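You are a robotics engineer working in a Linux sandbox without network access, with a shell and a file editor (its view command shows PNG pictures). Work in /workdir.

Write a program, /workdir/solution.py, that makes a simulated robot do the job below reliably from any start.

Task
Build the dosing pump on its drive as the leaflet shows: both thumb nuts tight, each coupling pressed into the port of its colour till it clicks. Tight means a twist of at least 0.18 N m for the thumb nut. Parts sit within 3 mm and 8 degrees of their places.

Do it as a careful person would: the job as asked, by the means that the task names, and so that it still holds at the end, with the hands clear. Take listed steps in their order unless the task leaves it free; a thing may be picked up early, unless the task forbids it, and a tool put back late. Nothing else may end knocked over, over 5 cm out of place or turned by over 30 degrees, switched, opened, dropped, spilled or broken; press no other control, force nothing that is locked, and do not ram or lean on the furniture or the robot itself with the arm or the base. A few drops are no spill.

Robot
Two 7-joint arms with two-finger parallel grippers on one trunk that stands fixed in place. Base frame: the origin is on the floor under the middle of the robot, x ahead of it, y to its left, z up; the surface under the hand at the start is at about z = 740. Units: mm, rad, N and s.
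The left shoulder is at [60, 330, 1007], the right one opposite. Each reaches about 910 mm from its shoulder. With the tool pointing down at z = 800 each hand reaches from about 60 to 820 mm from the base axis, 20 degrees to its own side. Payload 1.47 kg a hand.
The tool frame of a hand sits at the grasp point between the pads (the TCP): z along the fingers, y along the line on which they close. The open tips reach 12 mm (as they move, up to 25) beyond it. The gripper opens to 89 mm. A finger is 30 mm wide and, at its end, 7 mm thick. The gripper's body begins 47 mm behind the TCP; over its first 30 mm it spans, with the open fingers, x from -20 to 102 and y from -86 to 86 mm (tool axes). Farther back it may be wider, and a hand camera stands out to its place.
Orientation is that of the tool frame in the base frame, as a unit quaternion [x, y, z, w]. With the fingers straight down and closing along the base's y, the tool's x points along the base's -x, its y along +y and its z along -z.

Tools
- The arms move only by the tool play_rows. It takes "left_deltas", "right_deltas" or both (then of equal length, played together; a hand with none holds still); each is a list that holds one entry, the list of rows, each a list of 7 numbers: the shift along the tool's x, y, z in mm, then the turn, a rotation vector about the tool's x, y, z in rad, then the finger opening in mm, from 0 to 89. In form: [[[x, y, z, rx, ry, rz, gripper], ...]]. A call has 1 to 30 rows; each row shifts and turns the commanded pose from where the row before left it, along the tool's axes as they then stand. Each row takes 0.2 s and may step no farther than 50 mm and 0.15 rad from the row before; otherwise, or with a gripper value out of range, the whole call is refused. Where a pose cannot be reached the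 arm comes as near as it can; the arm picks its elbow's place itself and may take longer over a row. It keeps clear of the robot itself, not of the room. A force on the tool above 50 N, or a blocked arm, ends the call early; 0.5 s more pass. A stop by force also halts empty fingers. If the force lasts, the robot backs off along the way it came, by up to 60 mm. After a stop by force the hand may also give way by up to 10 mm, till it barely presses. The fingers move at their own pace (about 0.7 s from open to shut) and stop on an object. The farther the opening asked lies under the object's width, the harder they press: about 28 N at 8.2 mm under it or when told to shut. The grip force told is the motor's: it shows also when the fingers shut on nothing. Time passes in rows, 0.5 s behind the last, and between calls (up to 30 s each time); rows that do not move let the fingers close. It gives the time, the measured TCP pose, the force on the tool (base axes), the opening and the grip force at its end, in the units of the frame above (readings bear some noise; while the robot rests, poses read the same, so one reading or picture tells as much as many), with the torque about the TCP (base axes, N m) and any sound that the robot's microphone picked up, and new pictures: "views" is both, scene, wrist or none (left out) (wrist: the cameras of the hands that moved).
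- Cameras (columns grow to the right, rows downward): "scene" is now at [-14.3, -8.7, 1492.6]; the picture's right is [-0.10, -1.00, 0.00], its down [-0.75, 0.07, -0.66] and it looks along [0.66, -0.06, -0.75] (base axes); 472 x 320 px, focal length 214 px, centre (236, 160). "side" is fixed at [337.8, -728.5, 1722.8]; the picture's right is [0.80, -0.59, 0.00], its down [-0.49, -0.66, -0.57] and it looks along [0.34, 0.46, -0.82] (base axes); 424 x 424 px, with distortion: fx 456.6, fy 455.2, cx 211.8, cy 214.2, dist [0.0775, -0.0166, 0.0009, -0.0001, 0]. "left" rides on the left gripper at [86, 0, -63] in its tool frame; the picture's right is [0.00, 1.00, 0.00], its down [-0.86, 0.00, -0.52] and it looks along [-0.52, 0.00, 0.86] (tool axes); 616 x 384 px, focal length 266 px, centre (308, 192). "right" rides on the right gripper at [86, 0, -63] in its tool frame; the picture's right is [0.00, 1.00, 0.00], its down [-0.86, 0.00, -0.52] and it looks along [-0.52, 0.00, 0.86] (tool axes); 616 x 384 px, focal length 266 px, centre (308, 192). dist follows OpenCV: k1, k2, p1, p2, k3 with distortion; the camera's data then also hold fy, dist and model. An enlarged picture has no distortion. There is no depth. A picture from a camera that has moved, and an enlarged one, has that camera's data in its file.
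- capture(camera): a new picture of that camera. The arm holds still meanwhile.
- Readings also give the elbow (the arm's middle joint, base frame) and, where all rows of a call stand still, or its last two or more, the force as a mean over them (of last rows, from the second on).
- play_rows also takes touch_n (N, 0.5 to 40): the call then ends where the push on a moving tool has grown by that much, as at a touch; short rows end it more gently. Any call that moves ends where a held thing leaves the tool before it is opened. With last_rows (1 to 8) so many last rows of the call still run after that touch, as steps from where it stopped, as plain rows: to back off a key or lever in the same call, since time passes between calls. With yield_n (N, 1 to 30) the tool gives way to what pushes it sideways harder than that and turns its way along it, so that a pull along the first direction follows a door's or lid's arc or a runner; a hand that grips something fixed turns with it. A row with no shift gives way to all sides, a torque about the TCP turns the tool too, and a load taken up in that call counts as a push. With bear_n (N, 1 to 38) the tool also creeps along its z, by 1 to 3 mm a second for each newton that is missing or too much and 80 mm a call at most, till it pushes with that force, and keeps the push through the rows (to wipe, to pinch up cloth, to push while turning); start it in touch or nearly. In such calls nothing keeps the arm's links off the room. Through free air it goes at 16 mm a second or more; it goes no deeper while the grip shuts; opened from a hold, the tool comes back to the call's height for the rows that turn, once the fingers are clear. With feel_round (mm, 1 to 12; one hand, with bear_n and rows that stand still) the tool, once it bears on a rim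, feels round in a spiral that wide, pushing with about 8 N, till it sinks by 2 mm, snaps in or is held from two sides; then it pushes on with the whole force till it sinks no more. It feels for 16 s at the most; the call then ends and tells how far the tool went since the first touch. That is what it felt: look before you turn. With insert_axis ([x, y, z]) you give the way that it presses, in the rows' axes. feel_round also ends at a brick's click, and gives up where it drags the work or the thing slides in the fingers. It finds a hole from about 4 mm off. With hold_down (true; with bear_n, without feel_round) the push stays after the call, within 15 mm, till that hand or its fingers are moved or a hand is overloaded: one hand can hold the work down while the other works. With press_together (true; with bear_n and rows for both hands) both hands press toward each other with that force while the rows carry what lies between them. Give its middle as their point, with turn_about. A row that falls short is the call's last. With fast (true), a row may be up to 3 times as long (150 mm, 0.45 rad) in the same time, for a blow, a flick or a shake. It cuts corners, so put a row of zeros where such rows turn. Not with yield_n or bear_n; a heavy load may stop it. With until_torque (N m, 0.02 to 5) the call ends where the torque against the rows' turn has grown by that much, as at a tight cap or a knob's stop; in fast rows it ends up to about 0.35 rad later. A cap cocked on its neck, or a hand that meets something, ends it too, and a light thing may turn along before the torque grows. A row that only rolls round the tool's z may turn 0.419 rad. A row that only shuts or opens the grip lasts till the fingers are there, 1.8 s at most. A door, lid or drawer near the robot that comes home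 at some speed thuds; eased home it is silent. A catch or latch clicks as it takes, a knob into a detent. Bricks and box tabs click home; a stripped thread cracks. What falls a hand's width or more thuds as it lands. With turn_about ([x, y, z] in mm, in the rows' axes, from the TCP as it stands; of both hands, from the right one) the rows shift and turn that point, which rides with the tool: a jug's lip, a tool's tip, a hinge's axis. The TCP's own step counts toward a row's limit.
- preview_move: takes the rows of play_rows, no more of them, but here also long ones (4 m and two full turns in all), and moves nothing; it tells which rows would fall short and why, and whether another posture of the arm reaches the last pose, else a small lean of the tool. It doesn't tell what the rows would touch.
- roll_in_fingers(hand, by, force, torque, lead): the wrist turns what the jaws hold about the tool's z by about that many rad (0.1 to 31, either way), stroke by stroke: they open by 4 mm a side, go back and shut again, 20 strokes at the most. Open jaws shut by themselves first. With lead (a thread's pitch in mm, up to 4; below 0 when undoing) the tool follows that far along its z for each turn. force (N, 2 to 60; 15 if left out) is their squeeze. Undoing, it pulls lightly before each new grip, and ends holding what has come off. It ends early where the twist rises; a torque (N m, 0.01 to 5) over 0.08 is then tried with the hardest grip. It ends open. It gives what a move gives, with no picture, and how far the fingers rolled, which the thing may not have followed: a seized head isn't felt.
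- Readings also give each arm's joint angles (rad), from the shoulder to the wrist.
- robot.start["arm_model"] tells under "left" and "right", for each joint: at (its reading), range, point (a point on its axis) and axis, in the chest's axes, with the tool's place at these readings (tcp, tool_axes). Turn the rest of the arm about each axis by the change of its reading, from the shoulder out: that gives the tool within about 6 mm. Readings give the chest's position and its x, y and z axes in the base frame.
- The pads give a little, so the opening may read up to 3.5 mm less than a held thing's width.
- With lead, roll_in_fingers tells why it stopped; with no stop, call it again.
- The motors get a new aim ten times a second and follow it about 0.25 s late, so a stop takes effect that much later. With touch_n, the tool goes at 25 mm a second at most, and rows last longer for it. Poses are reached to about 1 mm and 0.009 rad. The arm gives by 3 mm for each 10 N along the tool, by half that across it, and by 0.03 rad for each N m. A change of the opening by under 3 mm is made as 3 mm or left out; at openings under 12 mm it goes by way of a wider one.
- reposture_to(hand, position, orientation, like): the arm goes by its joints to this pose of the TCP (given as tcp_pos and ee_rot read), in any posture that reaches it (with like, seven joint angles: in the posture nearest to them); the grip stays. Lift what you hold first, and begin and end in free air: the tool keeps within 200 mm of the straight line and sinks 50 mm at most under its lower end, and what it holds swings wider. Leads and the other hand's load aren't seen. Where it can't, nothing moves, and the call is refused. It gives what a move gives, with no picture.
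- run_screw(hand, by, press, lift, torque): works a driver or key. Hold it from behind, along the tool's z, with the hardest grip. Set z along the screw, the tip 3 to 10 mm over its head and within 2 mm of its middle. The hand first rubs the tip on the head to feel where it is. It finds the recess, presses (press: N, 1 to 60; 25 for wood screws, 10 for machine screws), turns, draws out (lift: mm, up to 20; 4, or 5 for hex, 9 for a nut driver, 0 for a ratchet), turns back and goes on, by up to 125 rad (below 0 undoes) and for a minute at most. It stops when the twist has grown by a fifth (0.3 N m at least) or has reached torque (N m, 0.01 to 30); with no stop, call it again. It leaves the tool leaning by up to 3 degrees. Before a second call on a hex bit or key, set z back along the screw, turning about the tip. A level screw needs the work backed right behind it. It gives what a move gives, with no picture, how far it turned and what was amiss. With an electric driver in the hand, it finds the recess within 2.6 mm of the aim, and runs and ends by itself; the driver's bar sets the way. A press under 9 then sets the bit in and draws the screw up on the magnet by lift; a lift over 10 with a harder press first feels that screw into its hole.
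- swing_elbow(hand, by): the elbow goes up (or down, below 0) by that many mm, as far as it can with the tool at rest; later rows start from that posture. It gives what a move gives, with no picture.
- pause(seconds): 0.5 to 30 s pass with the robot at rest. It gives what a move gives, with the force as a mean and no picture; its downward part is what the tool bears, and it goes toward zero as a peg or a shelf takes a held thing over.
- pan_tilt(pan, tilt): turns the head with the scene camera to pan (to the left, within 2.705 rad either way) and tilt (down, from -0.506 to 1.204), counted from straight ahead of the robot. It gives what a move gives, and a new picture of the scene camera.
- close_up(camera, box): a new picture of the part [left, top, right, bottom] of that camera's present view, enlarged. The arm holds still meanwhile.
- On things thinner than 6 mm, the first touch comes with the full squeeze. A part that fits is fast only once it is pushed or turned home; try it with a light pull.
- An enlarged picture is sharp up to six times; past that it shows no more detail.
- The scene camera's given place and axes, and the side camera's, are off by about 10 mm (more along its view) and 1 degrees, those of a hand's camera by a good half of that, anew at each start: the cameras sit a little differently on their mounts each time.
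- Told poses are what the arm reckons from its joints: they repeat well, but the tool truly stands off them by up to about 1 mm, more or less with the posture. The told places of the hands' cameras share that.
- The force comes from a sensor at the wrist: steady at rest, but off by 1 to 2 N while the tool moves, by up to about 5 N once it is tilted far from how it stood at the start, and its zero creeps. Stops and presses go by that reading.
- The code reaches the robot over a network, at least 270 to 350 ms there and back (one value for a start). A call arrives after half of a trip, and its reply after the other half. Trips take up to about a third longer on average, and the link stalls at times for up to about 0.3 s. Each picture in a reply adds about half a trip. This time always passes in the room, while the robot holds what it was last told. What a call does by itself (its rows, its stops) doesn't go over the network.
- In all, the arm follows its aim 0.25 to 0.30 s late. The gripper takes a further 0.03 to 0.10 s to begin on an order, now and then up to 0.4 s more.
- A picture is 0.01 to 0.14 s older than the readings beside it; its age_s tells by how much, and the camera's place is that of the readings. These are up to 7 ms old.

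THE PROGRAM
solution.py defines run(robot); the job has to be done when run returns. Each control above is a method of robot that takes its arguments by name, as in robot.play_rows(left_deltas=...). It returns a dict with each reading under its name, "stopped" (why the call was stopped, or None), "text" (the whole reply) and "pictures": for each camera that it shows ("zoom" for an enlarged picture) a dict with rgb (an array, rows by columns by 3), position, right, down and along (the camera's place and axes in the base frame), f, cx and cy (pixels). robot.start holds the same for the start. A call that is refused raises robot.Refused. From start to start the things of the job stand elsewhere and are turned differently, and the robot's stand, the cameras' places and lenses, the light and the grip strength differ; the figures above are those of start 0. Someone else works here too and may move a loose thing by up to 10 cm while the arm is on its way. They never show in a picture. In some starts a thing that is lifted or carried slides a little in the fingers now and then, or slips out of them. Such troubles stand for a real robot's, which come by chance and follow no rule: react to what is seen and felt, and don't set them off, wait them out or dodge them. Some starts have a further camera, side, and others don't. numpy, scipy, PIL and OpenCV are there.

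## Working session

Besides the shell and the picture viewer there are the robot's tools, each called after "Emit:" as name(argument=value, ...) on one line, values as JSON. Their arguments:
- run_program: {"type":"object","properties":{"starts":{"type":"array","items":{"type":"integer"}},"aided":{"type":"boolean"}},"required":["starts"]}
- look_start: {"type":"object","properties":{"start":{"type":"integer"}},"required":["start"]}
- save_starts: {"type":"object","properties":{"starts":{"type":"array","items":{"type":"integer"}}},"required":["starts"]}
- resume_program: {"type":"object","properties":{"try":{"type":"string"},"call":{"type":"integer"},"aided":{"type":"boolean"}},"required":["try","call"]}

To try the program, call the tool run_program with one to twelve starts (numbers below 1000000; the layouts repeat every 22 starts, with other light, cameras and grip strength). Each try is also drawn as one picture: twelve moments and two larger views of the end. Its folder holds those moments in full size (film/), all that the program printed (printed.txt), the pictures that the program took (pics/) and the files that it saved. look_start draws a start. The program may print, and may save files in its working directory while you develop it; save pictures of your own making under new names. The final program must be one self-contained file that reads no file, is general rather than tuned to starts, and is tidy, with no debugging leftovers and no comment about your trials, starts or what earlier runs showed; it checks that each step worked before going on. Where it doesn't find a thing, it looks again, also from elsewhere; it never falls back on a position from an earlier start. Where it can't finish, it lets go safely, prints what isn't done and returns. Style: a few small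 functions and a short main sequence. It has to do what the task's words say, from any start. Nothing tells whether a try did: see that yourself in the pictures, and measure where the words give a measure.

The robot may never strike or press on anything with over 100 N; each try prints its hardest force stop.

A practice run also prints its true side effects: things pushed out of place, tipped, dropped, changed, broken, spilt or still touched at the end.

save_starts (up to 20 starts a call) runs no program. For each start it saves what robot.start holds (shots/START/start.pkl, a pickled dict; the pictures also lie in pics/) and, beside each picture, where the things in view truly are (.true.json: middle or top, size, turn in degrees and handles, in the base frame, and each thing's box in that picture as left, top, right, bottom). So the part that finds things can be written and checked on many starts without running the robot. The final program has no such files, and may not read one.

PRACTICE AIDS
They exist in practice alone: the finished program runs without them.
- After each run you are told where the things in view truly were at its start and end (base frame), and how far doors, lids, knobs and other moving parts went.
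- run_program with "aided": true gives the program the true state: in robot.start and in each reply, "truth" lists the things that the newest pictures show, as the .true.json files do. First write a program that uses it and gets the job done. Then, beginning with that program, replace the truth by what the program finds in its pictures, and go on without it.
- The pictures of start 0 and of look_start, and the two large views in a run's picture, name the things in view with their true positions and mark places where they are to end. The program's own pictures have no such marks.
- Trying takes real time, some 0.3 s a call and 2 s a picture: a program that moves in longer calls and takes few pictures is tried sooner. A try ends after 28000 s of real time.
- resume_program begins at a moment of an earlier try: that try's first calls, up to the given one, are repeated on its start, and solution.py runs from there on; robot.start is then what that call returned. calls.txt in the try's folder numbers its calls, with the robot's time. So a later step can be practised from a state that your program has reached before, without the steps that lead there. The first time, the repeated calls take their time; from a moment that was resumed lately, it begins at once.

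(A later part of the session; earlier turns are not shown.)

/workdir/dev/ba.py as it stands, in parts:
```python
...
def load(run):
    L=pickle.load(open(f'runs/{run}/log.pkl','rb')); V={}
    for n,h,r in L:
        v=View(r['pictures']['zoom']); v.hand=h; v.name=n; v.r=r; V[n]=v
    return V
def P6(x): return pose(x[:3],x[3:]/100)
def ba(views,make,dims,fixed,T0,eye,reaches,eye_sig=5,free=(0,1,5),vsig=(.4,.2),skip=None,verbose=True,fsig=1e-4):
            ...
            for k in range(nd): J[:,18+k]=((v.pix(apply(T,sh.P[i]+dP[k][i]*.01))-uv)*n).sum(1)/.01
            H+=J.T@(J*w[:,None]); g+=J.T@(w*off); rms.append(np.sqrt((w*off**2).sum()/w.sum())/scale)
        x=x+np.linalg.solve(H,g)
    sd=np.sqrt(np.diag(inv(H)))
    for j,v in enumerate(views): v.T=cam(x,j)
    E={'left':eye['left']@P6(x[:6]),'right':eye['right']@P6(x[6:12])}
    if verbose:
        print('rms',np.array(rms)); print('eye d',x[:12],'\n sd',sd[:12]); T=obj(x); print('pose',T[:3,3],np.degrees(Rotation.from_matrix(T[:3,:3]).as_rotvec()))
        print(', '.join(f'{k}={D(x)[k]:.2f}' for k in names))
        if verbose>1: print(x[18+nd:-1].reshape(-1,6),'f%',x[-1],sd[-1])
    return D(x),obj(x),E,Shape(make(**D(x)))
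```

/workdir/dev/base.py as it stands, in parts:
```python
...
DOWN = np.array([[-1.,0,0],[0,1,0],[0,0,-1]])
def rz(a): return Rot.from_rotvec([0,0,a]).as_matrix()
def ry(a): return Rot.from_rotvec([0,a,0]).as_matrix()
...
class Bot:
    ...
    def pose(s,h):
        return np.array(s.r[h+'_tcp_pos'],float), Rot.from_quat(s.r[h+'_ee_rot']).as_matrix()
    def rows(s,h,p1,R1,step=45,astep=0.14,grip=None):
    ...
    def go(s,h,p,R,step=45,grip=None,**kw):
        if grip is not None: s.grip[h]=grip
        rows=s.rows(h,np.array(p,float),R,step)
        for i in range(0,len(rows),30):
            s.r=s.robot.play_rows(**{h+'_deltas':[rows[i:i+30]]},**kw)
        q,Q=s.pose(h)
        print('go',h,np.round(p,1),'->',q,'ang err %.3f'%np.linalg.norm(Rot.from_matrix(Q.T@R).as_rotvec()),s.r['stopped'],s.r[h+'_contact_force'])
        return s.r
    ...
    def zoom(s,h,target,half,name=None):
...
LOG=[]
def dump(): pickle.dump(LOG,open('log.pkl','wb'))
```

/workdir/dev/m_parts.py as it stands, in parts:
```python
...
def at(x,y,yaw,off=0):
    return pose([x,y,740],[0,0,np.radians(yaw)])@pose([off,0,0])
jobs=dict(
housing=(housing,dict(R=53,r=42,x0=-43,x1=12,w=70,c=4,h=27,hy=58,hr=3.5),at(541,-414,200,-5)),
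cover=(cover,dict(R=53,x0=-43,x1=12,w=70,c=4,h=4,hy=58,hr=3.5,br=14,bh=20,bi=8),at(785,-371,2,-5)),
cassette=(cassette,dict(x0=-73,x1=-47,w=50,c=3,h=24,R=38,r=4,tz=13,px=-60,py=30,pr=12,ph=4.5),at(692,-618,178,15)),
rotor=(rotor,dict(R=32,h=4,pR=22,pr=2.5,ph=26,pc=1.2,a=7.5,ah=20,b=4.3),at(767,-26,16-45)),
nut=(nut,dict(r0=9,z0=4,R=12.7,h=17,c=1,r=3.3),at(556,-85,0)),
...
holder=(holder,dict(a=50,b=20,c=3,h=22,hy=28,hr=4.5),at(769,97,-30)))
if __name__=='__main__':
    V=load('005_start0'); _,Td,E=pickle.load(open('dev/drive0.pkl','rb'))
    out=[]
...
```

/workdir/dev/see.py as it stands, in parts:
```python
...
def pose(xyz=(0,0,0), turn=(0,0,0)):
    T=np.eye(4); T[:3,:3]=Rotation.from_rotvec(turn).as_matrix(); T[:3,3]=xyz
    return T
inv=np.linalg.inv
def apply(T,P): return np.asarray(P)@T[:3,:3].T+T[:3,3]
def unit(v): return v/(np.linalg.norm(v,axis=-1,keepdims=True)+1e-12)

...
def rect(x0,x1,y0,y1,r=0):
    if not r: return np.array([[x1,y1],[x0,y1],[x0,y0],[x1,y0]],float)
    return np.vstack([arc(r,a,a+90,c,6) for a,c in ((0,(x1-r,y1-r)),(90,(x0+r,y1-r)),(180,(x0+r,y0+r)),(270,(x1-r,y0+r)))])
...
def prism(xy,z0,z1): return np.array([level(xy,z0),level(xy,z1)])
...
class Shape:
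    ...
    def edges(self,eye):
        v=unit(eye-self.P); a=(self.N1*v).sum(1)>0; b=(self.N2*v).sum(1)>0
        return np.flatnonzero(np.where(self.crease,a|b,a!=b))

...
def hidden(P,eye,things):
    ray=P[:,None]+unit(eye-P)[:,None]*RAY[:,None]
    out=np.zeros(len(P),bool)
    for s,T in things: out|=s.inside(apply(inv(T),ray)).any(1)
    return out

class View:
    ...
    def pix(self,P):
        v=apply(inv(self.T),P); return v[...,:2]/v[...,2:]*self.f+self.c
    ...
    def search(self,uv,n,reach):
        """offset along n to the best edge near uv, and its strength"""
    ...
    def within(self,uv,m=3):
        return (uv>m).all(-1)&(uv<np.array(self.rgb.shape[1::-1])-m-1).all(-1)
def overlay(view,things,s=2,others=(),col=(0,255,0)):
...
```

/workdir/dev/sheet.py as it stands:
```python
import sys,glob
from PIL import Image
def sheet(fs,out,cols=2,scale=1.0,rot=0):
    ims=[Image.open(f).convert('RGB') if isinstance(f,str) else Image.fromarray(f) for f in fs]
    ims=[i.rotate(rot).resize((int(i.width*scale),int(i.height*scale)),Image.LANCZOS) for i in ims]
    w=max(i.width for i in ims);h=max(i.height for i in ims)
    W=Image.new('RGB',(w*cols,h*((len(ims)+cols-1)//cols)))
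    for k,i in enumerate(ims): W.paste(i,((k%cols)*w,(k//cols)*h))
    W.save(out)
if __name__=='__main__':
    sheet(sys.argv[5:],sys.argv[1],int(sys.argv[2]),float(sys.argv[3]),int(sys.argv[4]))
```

View /tmp/a.png

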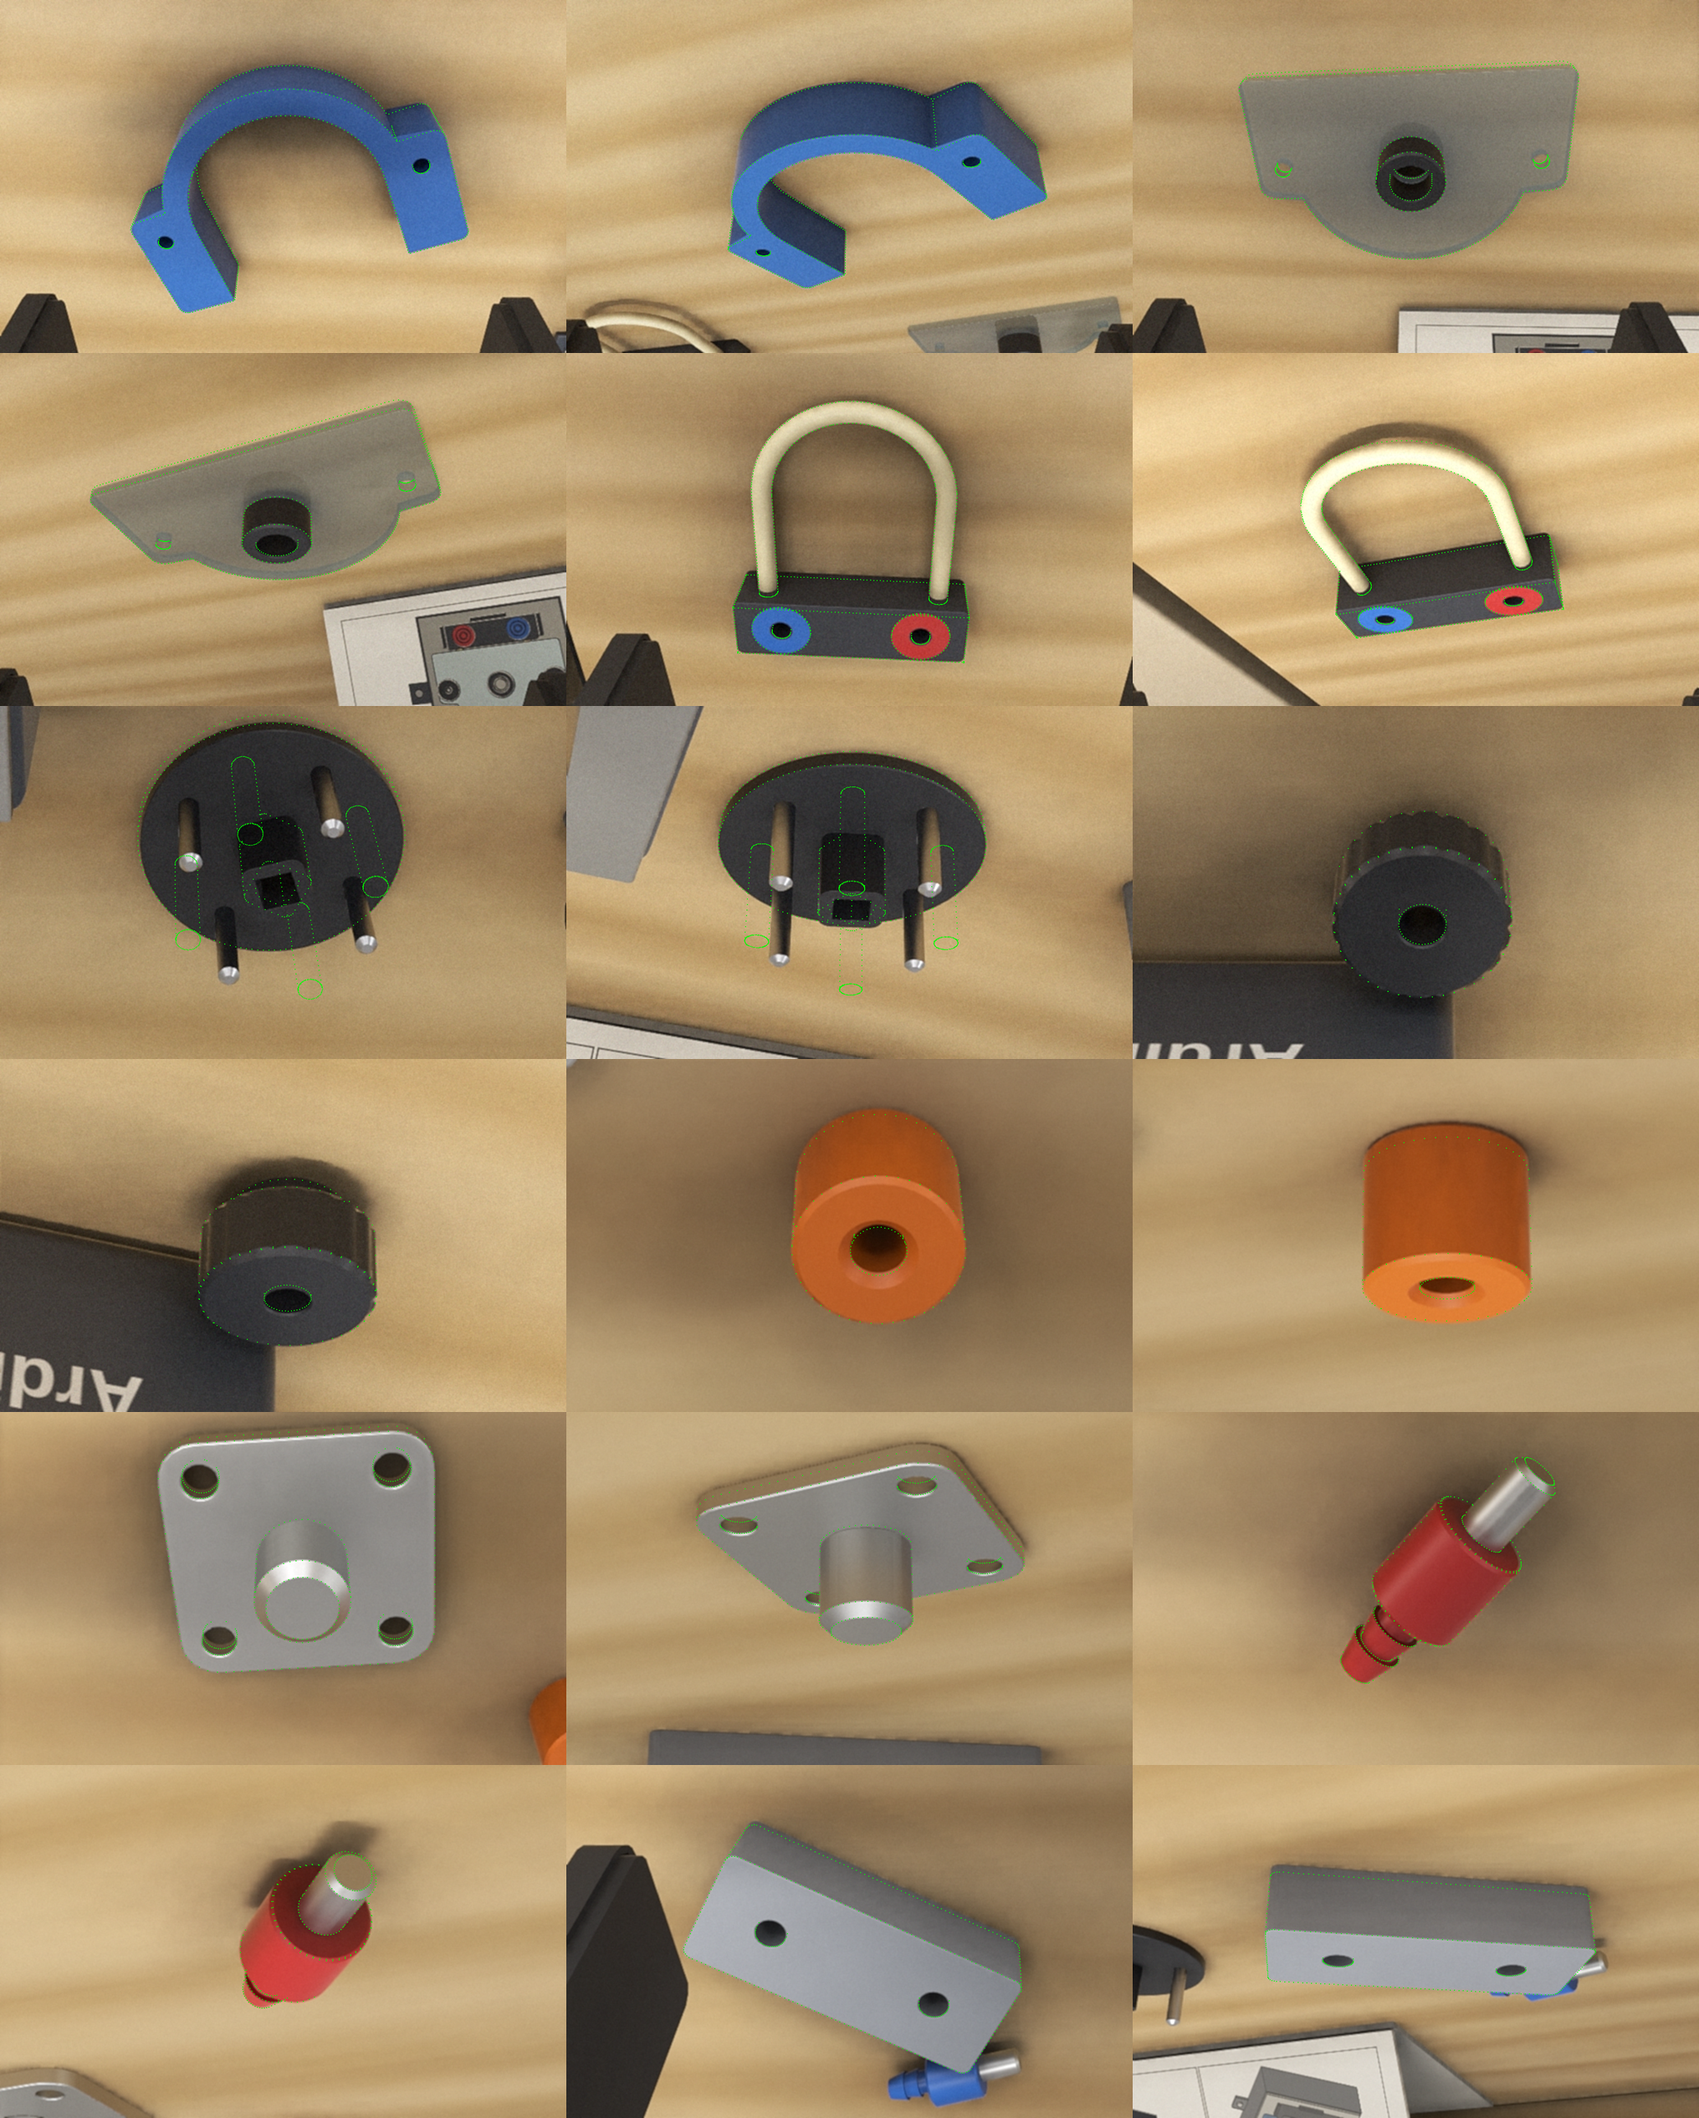

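```bash
cd /workdir; cat dev/base.py > solution.py; cat >> solution.py <<'EOF'
def run(robot):
    b=Bot(robot)
    d=np.radians
    def keep(name,h,r): LOG.append((name,h,{**b.r,**r}))
    def turn(h,p,ys):
        for y in ys: b.go(h,p,rz(d(y))@DOWN)
    b.go('left',[330,420,900],DOWN,grip=89)
    b.go('right',[350,-300,900],DOWN,grip=89)
    for h,sg in (('left',1),('right',-1)):
        turn(h,[340,sg*380,880],(sg*90,sg*170))
        for g in (89,50,18):
            b.grip[h]=g
            b.r=robot.play_rows(**{h+'_deltas':[[[0,0,0,0,0,0,g]]*3]})
            if g==89: boxes=([90,230,290,355],[326,230,526,355])
            elif g==50: boxes=([148,184,468,384],)
            else: boxes=([208,215,408,340],)
            for k,bx in enumerate(boxes): keep(f'own{h}{g}_{k}',h,robot.close_up(camera=h,box=bx))
        b.grip[h]=89
    # the right hand seen from the left one
    b.go('right',[450,-100,950],rz(d(-170))@DOWN,grip=50)
    turn('left',[340,380,980],(260,))
    def far(h,t,dist,pitch,yaw):
        # camera on the far side, looking back; yaw is the camera side's heading
        R=rz(d(yaw+180))@ry(d(pitch-58.9))@DOWN
        along=rz(d(yaw+180))@np.array([np.cos(d(pitch)),0,-np.sin(d(pitch))])
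        b.go(h,np.array(t)-dist*along-R@np.array([86,0,-63]),R)
    far('left',[450,-100,1010],380,25,90)
    for yaw in (-180,-135,-90):
        b.go('right',[450,-100,950],rz(d(yaw))@DOWN,grip=50)
        b.zoom('left',[450,-100,1070],190,f'hand{-yaw}')
        b.zoom('left',[450,-100,960],55,f'finger{-yaw}')
    b.go('left',[340,450,980],rz(d(200))@DOWN)
    b.go('right',[450,-200,950],rz(d(-170))@DOWN,grip=89)
    for name,t,half,dist in (('housing',[541,-414,753],70,200),('cassette',[692,-618,752],60,190),('nut',[550,7,749],22,170),('drive',[650,-160,800],90,200)):
        for k,(pitch,yaw) in enumerate(((62,-100),(80,-20),(50,30),(62,90),(35,120))):
            far('right',t,dist+(40 if pitch<40 else 0),pitch,yaw+(-20 if name=='cassette' else 20)); b.zoom('right',t,half,f'{name}{k}')
        b.go('right',[500,-250,950],rz(d(-170))@DOWN)
    for name,t,half,dist in (('cover',[785,-371,750],65,200),('rotor',[767,-26,753],36,200)):
        for k,(pitch,yaw) in enumerate(((88,0),(65,60),(50,110),(35,140),(35,-140),(50,-110))):
            if k==4: b.go('right',[550,-250,950],rz(d(-170))@DOWN)
            far('right',t,dist+(40 if pitch<40 else 0),pitch,yaw+(20 if name=='rotor' else 0)); b.zoom('right',t,half,f'{name}{k}')
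        b.go('right',[500,-250,950],rz(d(-170))@DOWN)
    b.go('right',[300,-500,1000],rz(d(-170))@DOWN)
    for name,t,half,dist in (('coupling',[564,249,748],26,160),('roller',[684,204,748],17,160),('plate',[647,151,750],29,160)):
        for k,(pitch,yaw) in enumerate(((62,-100),(85,-20),(55,30),(62,90),(30,120))):
            far('left',t,dist+(60 if pitch<40 else 0),pitch,yaw-10); b.zoom('left',t,half,f'{name}{k}')
        b.go('left',[500,250,950],rz(d(170))@DOWN)
    dump()
EOF
```

```text
(no output)
```

Emit:
run_program(starts=[0])

```text
start 0: the program ran to its end; ended at 267 s after 140 calls; force stops 0; side effects: none; picture: runs/009_start0/film.png
truly, at the start (base frame, mm): pump rotor middle [767.0, -26.0, 753.0], turned 16.0 degrees; pump roller middle [493.0, -6.0, 748.0], turned -146.0 degrees; pump roller middle [762.0, 278.0, 748.0], turned 8.0 degrees; pump roller middle [684.0, 204.0, 748.0], turned -94.0 degrees; rotor plate middle [647.0, 151.0, 750.0], turned -177.0 degrees; pump housing middle [541.0, -414.0, 753.0], turned 110.0 degrees; tube cassette middle [692.0, -618.0, 752.0], turned 88.0 degrees; pump cover middle [785.0, -371.0, 750.0], turned -88.0 degrees; thumb nut middle [556.0, -85.0, 749.0], turned 77.0 degrees; thumb nut middle [550.0, 7.0, 749.0], turned -37.0 degrees; inlet coupling middle [824.0, 126.0, 748.0], turned -76.0 degrees; outlet coupling middle [564.0, 249.0, 748.0], turned -39.0 degrees; coupling holder middle [769.0, 97.0, 751.0], turned -120.0 degrees
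truly, at the end (base frame, mm): pump rotor middle [767.0, -26.0, 753.0], turned 16.0 degrees; pump roller middle [493.0, -6.0, 748.0], turned -146.0 degrees; pump roller middle [762.0, 278.0, 748.0], turned 8.0 degrees; pump roller middle [684.0, 204.0, 748.0], turned -94.0 degrees; rotor plate middle [647.0, 151.0, 750.0], turned -177.0 degrees; pump housing middle [541.0, -414.0, 753.0], turned 110.0 degrees; tube cassette middle [692.0, -618.0, 752.0], turned 88.0 degrees; pump cover middle [785.0, -371.0, 750.0], turned -88.0 degrees; thumb nut middle [556.0, -85.0, 749.0], turned 77.0 degrees; thumb nut middle [550.0, 7.0, 749.0], turned -37.0 degrees; inlet coupling middle [824.0, 126.0, 748.0], turned -76.0 degrees; outlet coupling middle [564.0, 249.0, 748.0], turned -39.0 degrees; coupling holder middle [769.0, 97.0, 751.0], turned -120.0 degrees
0.012 None [0.4, 0.0, 0.2]
go right [ 500 -250  950] -> [ 501.4 -248.9  951.5] ang err 0.009 None [0.2, 0.3, 0.0]
go right [731.7 -38.8 856. ] -> [732.3 -40.1 855.1] ang err 0.006 None [0.0, -0.1, -0.2]
go right [768.  -20.4 862.5] -> [758.5 -25.4 860.5] ang err 0.278 None [0.2, -0.2, -0.1]
go right [ 7.452e+02 -1.000e-01  8.573e+02] -> [756.4 -25.6 859.9] ang err 1.162 None [0.0, 0.0, -0.7]
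go right [680.1   5.6 867.9] -> [680.9   5.6 868.7] ang err 0.006 None [0.0, -0.4, -0.2]
go right [ 550 -250  950] -> [ 549.  -249.5  949.1] ang err 0.007 None [0.5, 0.0, -0.3]
go right [ 720.8 -106.1  867.9] -> [ 720.1 -105.   867.7] ang err 0.004 None [0.2, -0.1, -0.3]
go right [767.  -59.8 857.3] -> [756.3 -70.3 859.2] ang err 0.129 None [0.2, 0.1, -0.1]
go right [ 500 -250  950] -> [ 498.9 -249.8  950.4] ang err 0.005 None [0.2, 0.0, 0.0]
go right [ 300 -500 1000] -> [ 300.1 -500.4 1000.5] ang err 0.007 None [0.1, 0.0, -0.1]
go left [566.5 255.9 821.7] -> [566.  255.6 820.7] ang err 0.009 None [-0.3, 0.0, -0.1]
go left [533.2 266.8 813. ] -> [532.5 267.8 813.1] ang err 0.011 None [-2.4, 0.0, -0.3]
go left [565.6 249.6 822.1] -> [565.5 249.7 822.5] ang err 0.005 None [0.0, 0.1, -0.4]
go left [562.7 241.8 821.7] -> [563.  241.3 821. ] ang err 0.004 None [0.2, -0.3, -0.2]
go left [535.  328.7 844.4] -> [535.5 327.1 844.4] ang err 0.008 None [-2.5, 0.7, -1.2]
go left [500 250 950] -> [500.4 250.7 949.8] ang err 0.011 None [-0.5, -0.4, -0.5]
go left [686.5 210.9 821.7] -> [687.8 211.9 823.4] ang err 0.008 None [0.2, -0.2, -0.5]
go left [653.2 221.8 813. ] -> [652.  222.5 812.2] ang err 0.010 None [-2.4, 0.3, -0.5]
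go left [685.6 204.6 822.1] -> [686.4 204.4 822. ] ang err 0.006 None [-0.7, -0.2, 0.2]
go left [682.7 196.8 821.7] -> [682.4 197.4 822.1] ang err 0.006 None [0.0, -0.4, -0.1]
go left [655.  283.7 844.4] -> [654.7 283.2 844.8] ang err 0.003 None [-2.7, 0.5, -1.1]
go left [500 250 950] -> [500.6 249.1 949.6] ang err 0.006 None [-0.1, -0.3, -0.3]
go left [649.5 157.9 823.7] -> [649.2 157.2 823.7] ang err 0.006 None [-0.3, -0.6, -0.3]
go left [616.2 168.8 815. ] -> [616.  169.5 814.8] ang err 0.011 None [-2.1, 0.2, -0.3]
go left [648.6 151.6 824.1] -> [648.6 150.5 824.2] ang err 0.007 None [-0.3, -0.4, -0.2]
go left [645.7 143.8 823.7] -> [645.8 144.6 824.2] ang err 0.006 None [-0.4, 0.2, -0.5]
go left [618.  230.7 846.4] -> [618.1 230.7 846. ] ang err 0.004 None [-2.4, 1.2, -0.5]
go left [500 250 950] -> [499.5 248.9 950. ] ang err 0.003 None [-0.5, -0.3, -0.8]
```

```bash
cd /workdir; R=runs/009_start0; python3 dev/sheet.py /tmp/a.png 3 0.95 0 $R/v_hand{180,135,90}.png $R/v_finger{180,135,90}.png; python3 - <<'EOF'
import pickle,sys
sys.path.insert(0,'dev')
from sheet import sheet
import numpy as np
L=pickle.load(open('runs/009_start0/log.pkl','rb'))
D={n:r for n,h,r in L}
g=lambda a:(255*(a/255.)**.55).astype(np.uint8)
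sheet([g(D[n]['pictures']['zoom']['rgb']) for n in ('ownright89_0','ownright89_1','ownright50_0','ownright18_0')],'/tmp/b.png',2,1.3)
EOF
```

```text
(no output)
```

View /tmp/a.png

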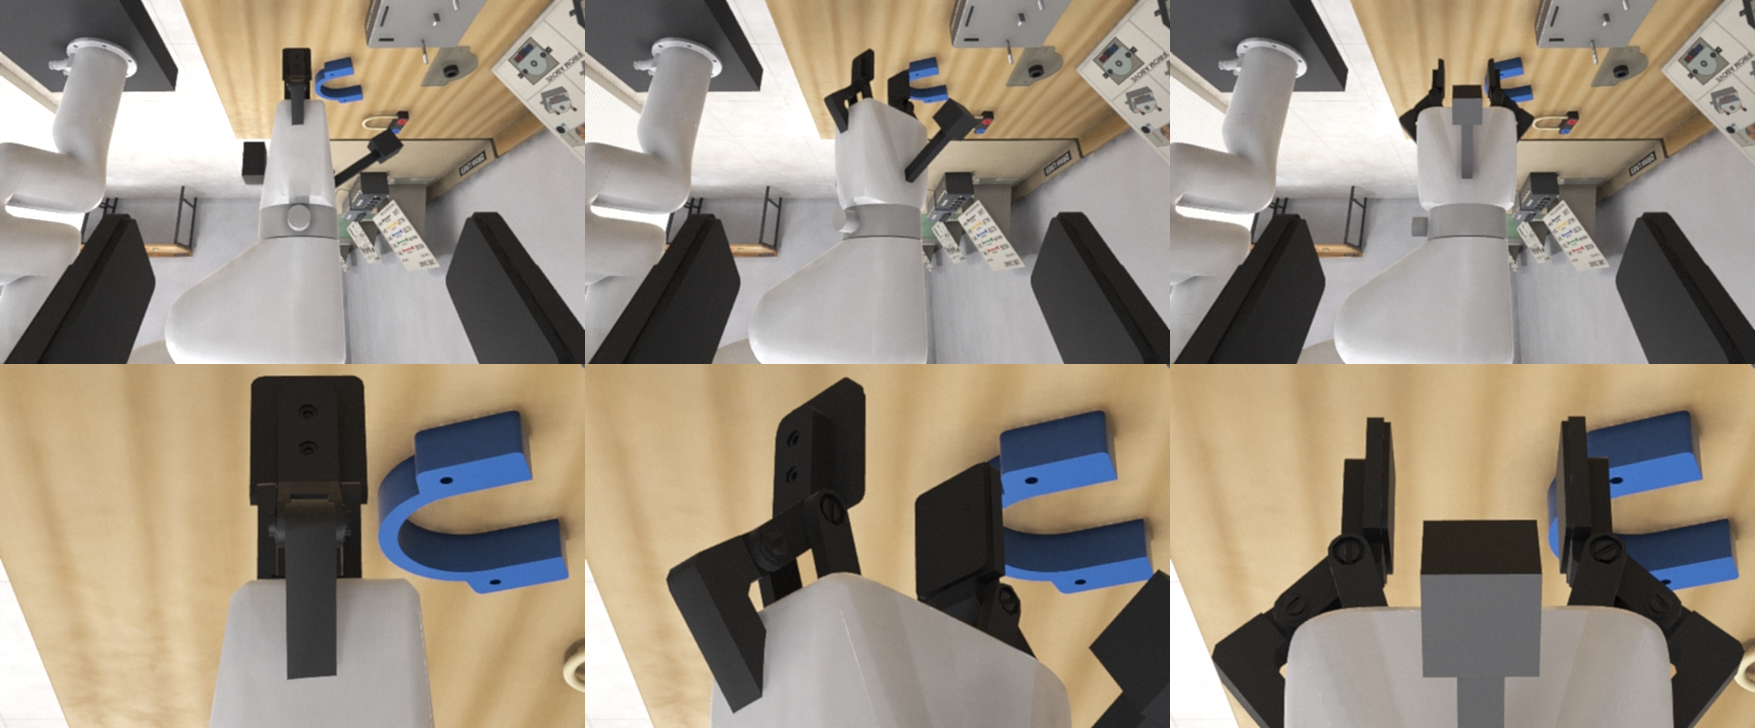

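View /tmp/b.png

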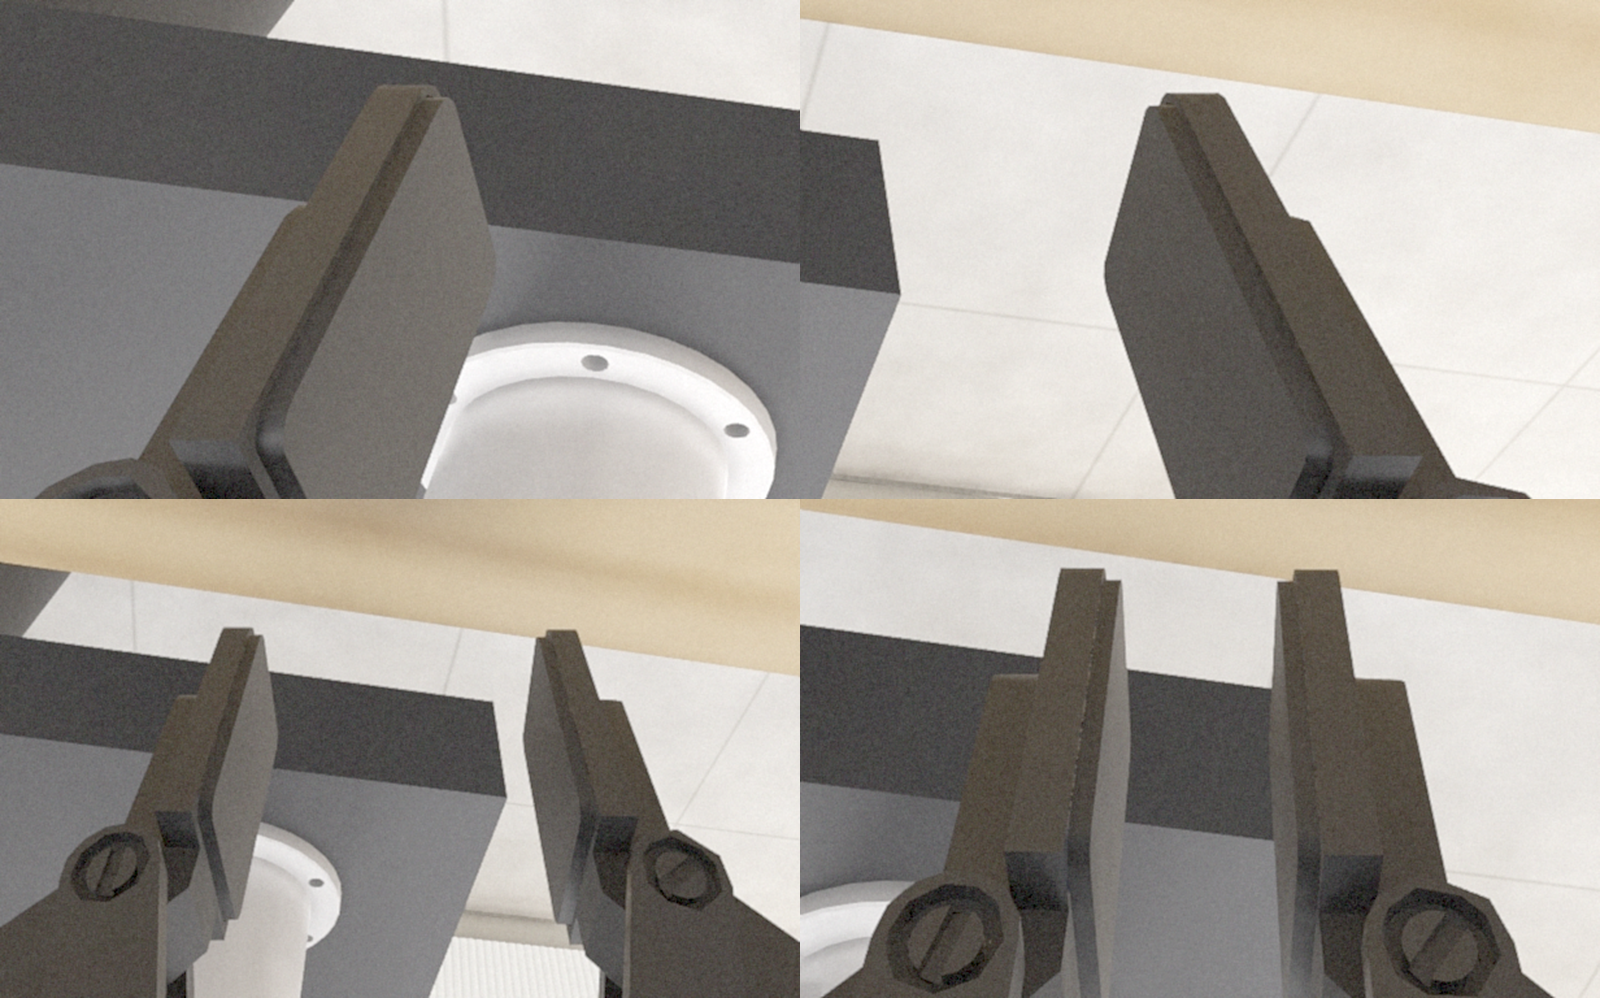

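```bash
cd /workdir; cat > dev/m_finger.py <<'EOF'
from ba import *
def reach(w): return np.sqrt(55**2-(w/2-9)**2)-29.6
def slab(xz,y0,y1):
    return np.array([np.c_[xz[:,0],np.full(len(xz),y),xz[:,1]] for y in (y1,y0)])
def finger(pw,pt,pl,pc,w,t,l,c,rw,rt,rl,pe):
    # in a frame with its origin at the tip, y outward: prisms along local z (= tool y)
    return [prism(rect(-pw,pw,-pl,-pe,pc),0,pt),prism(rect(-w,w,-l,0,c),pt,t),prism(rect(-rw,rw,-l-5,-rl,rw*.7),t,rt)]
dims=dict(pw=15,pt=2,pl=38,pc=3,w=16,t=7,l=39,c=4,rw=8,rt=13,rl=6,pe=1)
def place(side,w):
    T=np.eye(4); T[:3,:3]=np.c_[[-side,0,0],[0,0,1],[0,side,0]]; T[:3,3]=[0,side*w/2,reach(w)]; return T
M0=np.eye(4); a=np.arcsin(.5163); M0[:3,:3]=np.c_[[0,1,0],[-np.cos(a),0,-np.sin(a)],[-np.sin(a),0,np.cos(a)]]; M0[:3,3]=[87,0,-63.5]
def fit(groups,dims,fixed,Ms,reaches,ws=True):
    names=[k for k in dims if k not in fixed]; nd=len(names); ng=len(groups)
    x=np.zeros(6*ng+nd); sig=np.r_[[10,10,10,3,3,3]*ng,[1]*nd]
    D=lambda x:{**dims,**{k:dims[k]+x[6*ng+i] for i,k in enumerate(names)}}
    for reach_ in reaches:
        sh=Shape(finger(**D(x)),step=1); dP=[]
        for i in range(nd):
            y=x.copy(); y[6*ng+i]+=.01; dP.append((Shape(finger(**D(y)),counts=sh.counts,voxels=False).P-sh.P)/.01)
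        H=np.diag(1/sig**2); g=-x/sig**2; rms=[]
        for gi,views in enumerate(groups):
          cam=lambda x:Ms[gi]@P6(x[6*gi:6*gi+6])
          for v in views:
            for side in (-1,1):
                T=place(side,v.r[v.hand+'_width']); v.T=cam(x); e=v.T[:3,3]
                i=sh.edges(apply(inv(T),e)); i=i[sh.P[i,1]>-30]
                P=apply(T,sh.P[i]); uv=v.pix(P); ok=v.within(uv)&~hidden(P,e,[(sh,T)]); i=i[ok]; P=P[ok]; uv=uv[ok]
                if len(i)<5: continue
                tv=v.pix(apply(T,sh.P[i]+sh.T[i]*.1))-uv; n=unit(tv)[:,::-1]*[1,-1]
                scale=v.f/100; r=max(1.5,reach_*scale); off,st=v.search(uv,n,r)
                w=np.minimum(st/30,1)**2*(st>4)/(1+(off/(r*.5))**2)**2*sh.L[i]/1.5/(0.25*r)**2
                J=np.zeros((len(i),len(x)))
                for k in range(6*gi,6*gi+6):
                    y=x.copy(); y[k]+=.01; v.T=cam(y); J[:,k]=((v.pix(P)-uv)*n).sum(1)/.01
                v.T=cam(x)
                for k in range(nd): J[:,6*ng+k]=((v.pix(apply(T,sh.P[i]+dP[k][i]*.01))-uv)*n).sum(1)/.01
                H+=J.T@(J*w[:,None]); g+=J.T@(w*off); rms.append(np.sqrt((w*off**2).sum()/w.sum())/scale)
        x=x+np.linalg.solve(H,g)
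    Ms=[M@P6(x[6*i:6*i+6]) for i,M in enumerate(Ms)]
    print('rms',np.array(rms)); print(', '.join(f'{k}={D(x)[k]:.2f}' for k in names)); print('sd',np.sqrt(np.diag(inv(H))))
    for M,vs in zip(Ms,groups):
        print(M[:3,3],np.degrees(Rotation.from_matrix((inv(M0)@M)[:3,:3]).as_rotvec()))
        for v in vs: v.T=M
    return D(x),Ms,Shape(finger(**D(x)),step=1)
def mount(v): return inv(pose(v.r[v.hand+'_tcp_pos'],Rotation.from_quat(v.r[v.hand+'_ee_rot']).as_rotvec()))@v.told
if __name__=='__main__':
    V=load('009_start0'); V7=load('007_start0'); _,Td,E=pickle.load(open('dev/drive0.pkl','rb'))
    G=[[v for n,v in V.items() if n.startswith('ownleft')],[v for n,v in V.items() if n.startswith('ownright')],[v for n,v in V7.items() if n.startswith('ownz')]]
    Ms=[mount(g[0])@E[g[0].hand] for g in G]
    for M in Ms: print('from drive',M[:3,3],np.degrees(Rotation.from_matrix((inv(M0)@M)[:3,:3]).as_rotvec()))
    d,Ms,sh=fit(G,dims,list(dims),Ms,[3,3,2,2,1.5,1])
    d,Ms,sh=fit(G,d,['pl','l'],Ms,[1.5,1,1,.7,.7,.5,.5,.4,.4,.3,.3,.3])
    pickle.dump((d,Ms),open('dev/finger.pkl','wb'))
    for v in G[0]+G[2]: v.rgb=(255*(v.rgb/255.)**.55).astype(np.uint8)
    sheet([overlay(v,[(sh,place(s,v.r[v.hand+'_width'])) for s in (-1,1)]) for v in (G[0][0],G[0][2],G[0][3],G[2][0])],'/tmp/a.png',2,.7)
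EOF
python3 dev/m_finger.py
```

```text
from drive [ 81.98  -1.31 -53.18] [-0.32 -0.22  0.55]
from drive [ 93.76   2.02 -70.73] [ 0.23 -0.75 -0.16]
from drive [ 93.64   1.74 -70.79] [ 0.43 -0.7  -0.16]
rms [0.21 0.22 0.19 0.17 0.21 0.11 0.22 0.2  0.15 0.18 0.11 0.18 0.19 0.19 0.18 0.19 0.17 0.17 0.16 0.16 0.16 0.17 0.33 0.29]

sd [0.14 0.26 0.13 0.29 0.13 0.07 0.2  0.44 0.17 0.39 0.16 0.08 0.14 0.4  0.15 0.35 0.11 0.06]
[ 78.94  -2.12 -56.09] [ 1.23 -0.06  0.22]
[ 90.44   1.41 -75.09] [ 2.64 -0.69 -0.34]
[ 91.45   1.65 -73.97] [ 1.9  -0.77 -0.35]
rms [0.03 0.07 0.06 0.06 0.05 0.05 0.05 0.03 0.06 0.05 0.05 0.04 0.05 0.04 0.05 0.05 0.04 0.03 0.04 0.04 0.09 0.1  0.05 0.08]
pw=14.58, pt=1.99, pc=2.81, w=15.78, t=6.88, c=3.64, rw=7.63, rt=13.90, rl=8.08, pe=1.15
sd [0.04 0.09 0.07 0.1  0.04 0.02 0.06 0.14 0.08 0.13 0.05 0.02 0.05 0.13 0.08 0.12 0.04 0.02 0.01 0.01 0.05 0.02 0.01 0.12 0.04 0.02 0.08 0.07]
[ 80.02  -2.3  -54.82] [0.2  0.05 0.34]
[ 93.36   1.82 -72.06] [ 0.58 -0.87 -0.32]
[ 93.65   1.64 -71.68] [ 0.37 -0.75 -0.3 ]
```

View /tmp/a.png

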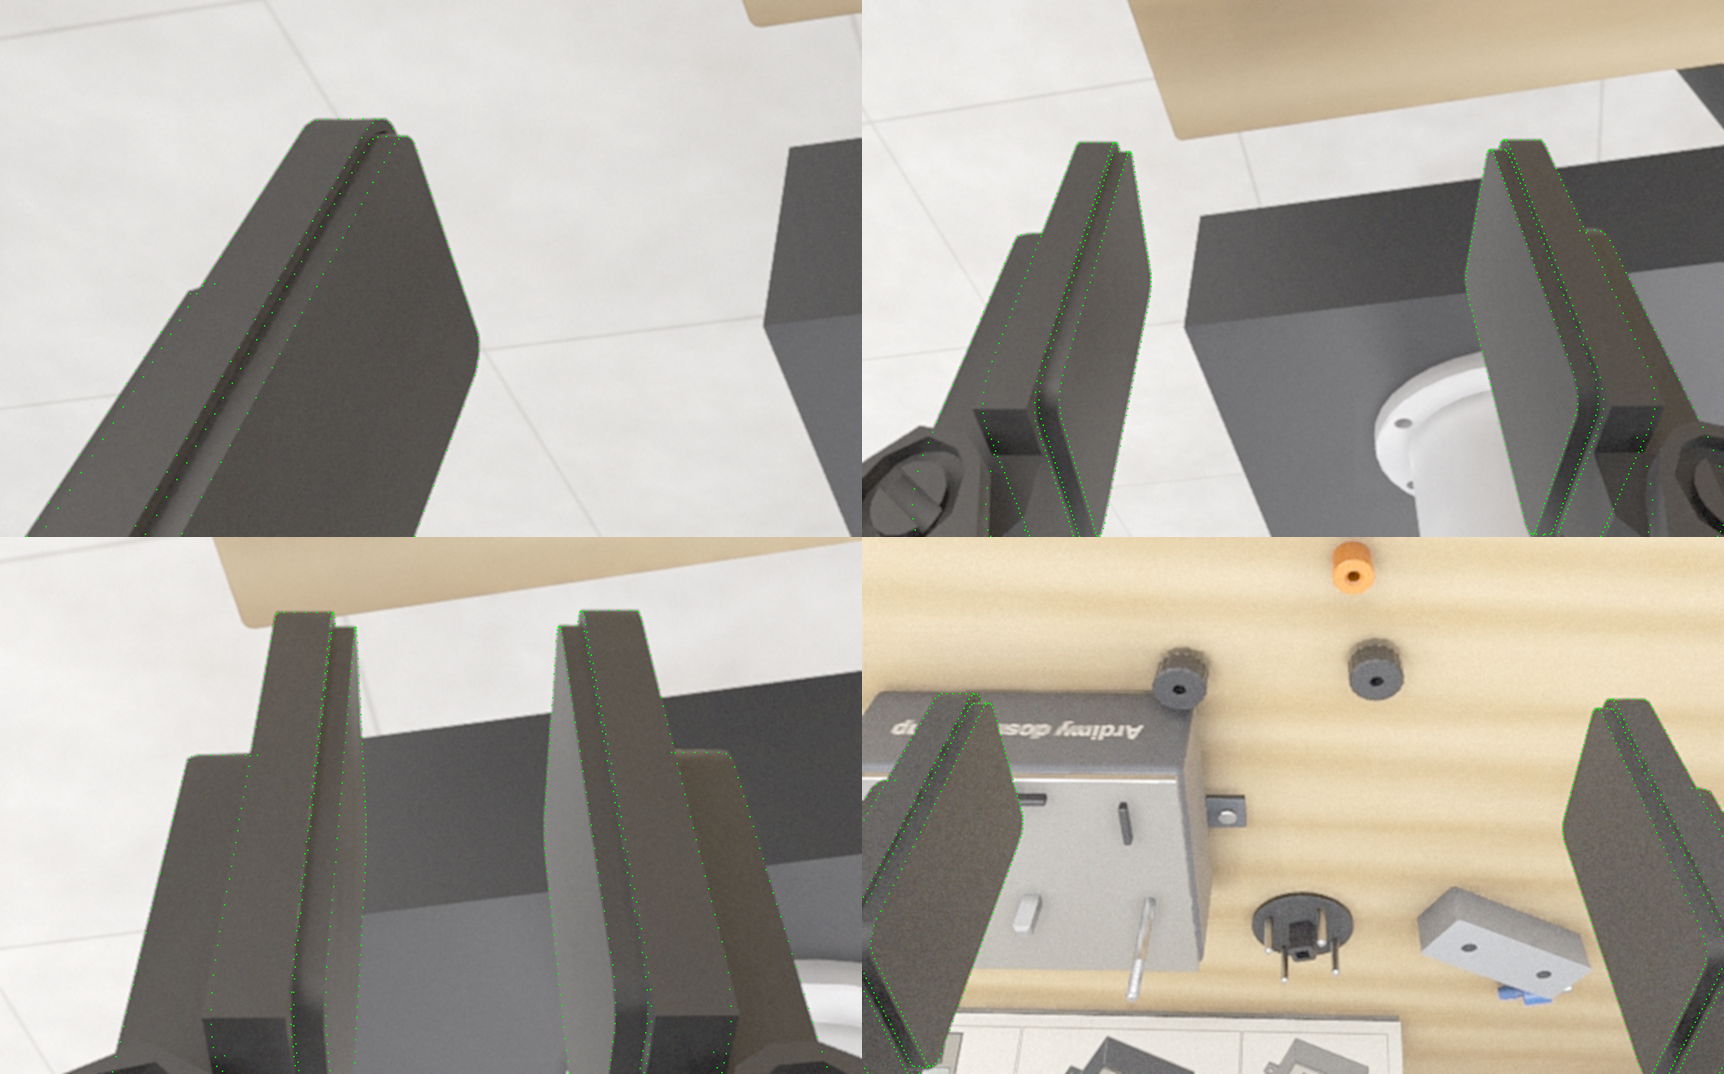

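```bash
cd /workdir; cat > dev/m_parts2.py <<'EOF'
from m_parts import *
from m_finger import mount
from m_drive import drive
V=load('009_start0'); V5=load('005_start0'); V8=load('008_start0')
_,Ms=pickle.load(open('dev/finger.pkl','rb'))
E={}
for h,M in (('left',Ms[0]),('right',Ms[2])):
    m=np.array([mount(v) for v in list(V.values())+list(V8.values()) if v.hand==h])
    mm=np.eye(4); mm[:3,3]=m[:,:3,3].mean(0); mm[:3,:3]=Rotation.from_matrix(m[:,:3,:3]).mean().as_matrix()
    print(h,mm[:3,3],m[:,:3,3].std(0)); E[h]=inv(mm)@M
dd,Td,_=pickle.load(open('dev/drive0.pkl','rb'))
jobs['drive']=(drive,{**dd,'sy':58},Td)
f,d,T=jobs['rotor']; jobs['rotor']=(f,{**d,'pR':23},at(767,-26,16))
f,d,T=jobs['plate']; jobs['plate']=(f,{**d,'pR':23,'a':23.3,'kr':8,'h':4,'kc':2},T)
f,d,T=jobs['nut']; jobs['nut']=(f,d,at(550,7,0))
fixed=dict(drive=['sy'],housing=['hy'],cover=['hy'],rotor=['R'],roller=['R'],plate=['pR'],cassette=['py'],nut=['h'],coupling=['pr'],holder=['a'])
out=[]
for name in sys.argv[1:]:
    f,d,T=jobs[name]; vs=[v for n,v in V.items() if n.startswith(name)]
    if name!='nut': vs+=[v for n,v in V5.items() if n.startswith(name)]
    if name=='drive': vs+=list(V8.values())
    print('=====',name)
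    free=(0,1,2,3,4) if name=='coupling' else (0,1,2,5)
    skip=None
    if name=='drive': free=(0,1,5); skip=lambda sh,i:(sh.sid[i]==0)&(sh.P[i,2]<sh.P[sh.sid==0,2].max()-.1)
    d,T,_,sh=ba(vs,f,d,list(d),T,E,[4,3,3,2,1.5,1,1],eye_sig=1e-3,free=free,verbose=0,skip=skip)
    d,T,_,sh=ba(vs,f,d,fixed[name],T,E,([2,2,1.5] if name in('drive','housing','cover','cassette','holder') else [])+[1,1,.7,.7,.5,.5,.4,.4,.3,.3,.3],eye_sig=1e-3,free=free,vsig=(.6,.2),skip=skip)
    out+=[overlay(v,[(sh,T)],3)[192:960,400:1450] for v in (vs[0],vs[1],vs[-2 if name=='nut' else min(4,len(vs)-1)])]
sheet(out,'/tmp/a.png',3,.55)
EOF
python3 dev/m_parts2.py drive housing cover cassette | grep -v "eye d\|sd \["; cp /tmp/a.png /tmp/b.png;  python3 dev/m_parts2.py rotor nut roller plate coupling  | grep -v "eye d\|sd \["
```

```text
left [ 86.76   1.43 -63.62] [0.31 0.4  0.26]
right [ 87.54  -0.78 -63.8 ] [0.3  0.41 0.31]
===== drive
rms [0.16 0.14 0.16 0.13 0.13 0.15 0.14 0.12 0.14 0.14 0.14 0.13 0.15 0.14 0.13 0.15 0.14 0.14 0.14 0.15 0.18 0.04 0.04 0.05 0.05 0.05 0.03 0.12 0.12 0.12 0.11]
pose [ 659.54 -160.11  740.  ] [-0.    0.    0.06]
H=53.34, x0=-85.89, x1=63.61, w=77.72, sh=47.44, sr=2.87, a=4.01, ah=18.28, ac=1.53, fx0=-77.98, fx1=-74.53, fw=19.50, rx0=-72.64, rx1=-48.54, ry0=51.73, ry1=54.83, rh=5.01
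===== housing
rms [0.08 0.08 0.08 0.08 0.07 0.09 0.08 0.08 0.08]
pose [ 545.56 -413.03  739.13] [  -0.     -0.   -159.84]
R=53.48, r=42.56, x0=-42.80, x1=14.38, w=69.92, c=4.21, h=26.46, hr=3.39
===== cover
rms [0.09 0.1  0.08 0.09 0.08 0.09 0.09 0.12 0.1 ]
pose [ 779.17 -371.85  739.1 ] [-0.  -0.   2.5]
R=53.38, x0=-43.02, x1=14.14, w=69.95, c=4.59, h=4.40, hr=3.40, br=14.87, bh=18.57, bi=9.07
===== cassette
rms [0.08 0.08 0.08 0.08 0.09 0.1  0.09 0.18 0.09]
pose [ 675.43 -617.26  739.58] [ -0.    -0.   177.93]
x0=-72.71, x1=-44.92, w=49.78, c=2.93, h=23.27, R=37.15, r=3.99, tz=11.57, px=-58.96, pr=12.55, ph=4.16
left [ 86.76   1.43 -63.62] [0.31 0.4  0.26]
right [ 87.54  -0.78 -63.8 ] [0.3  0.41 0.31]
===== rotor
rms [0.06 0.07 0.06 0.05 0.06 0.05 0.06 0.06 0.06]
pose [766.6  -26.41 738.47] [-0.    0.   16.48]
h=3.30, pR=23.11, pr=2.50, ph=25.91, pc=1.23, a=7.21, ah=20.04, b=4.43
===== nut
rms [0.08 0.11 0.07 0.08 0.07]
pose [549.68   6.39 738.01] [-0.    0.   31.86]
r0=7.48, z0=5.42, R=12.78, c=0.69, r=3.31
===== roller
rms [0.04 0.03 0.04 0.04 0.05 0.05 0.05 0.04 0.03]
pose [683.31 203.94 739.16] [ 0.   -0.    2.68]
h=15.92, c=0.60, r=2.91, r2=4.15, d=1.21
===== plate
rms [0.06 0.06 0.04 0.05 0.05 0.05 0.04 0.05 0.07]
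pose [646.61 150.32 739.46] [0.   0.   3.52]
a=23.32, c=6.88, h=3.52, pr=3.16, kr=8.00, kh=19.78, kc=2.00
===== coupling
rms [0.07 0.06 0.06 0.05 0.06 0.06 0.06 0.05 0.06]
pose [555.67 255.2  747.97] [ 30.29  86.57 -30.13]
pl=14.00, pc=1.04, R=8.38, bl=17.82, c=0.61, nr=3.55, nl=21.96, br=4.49, br2=3.14, bm=26.96, L=32.95
```

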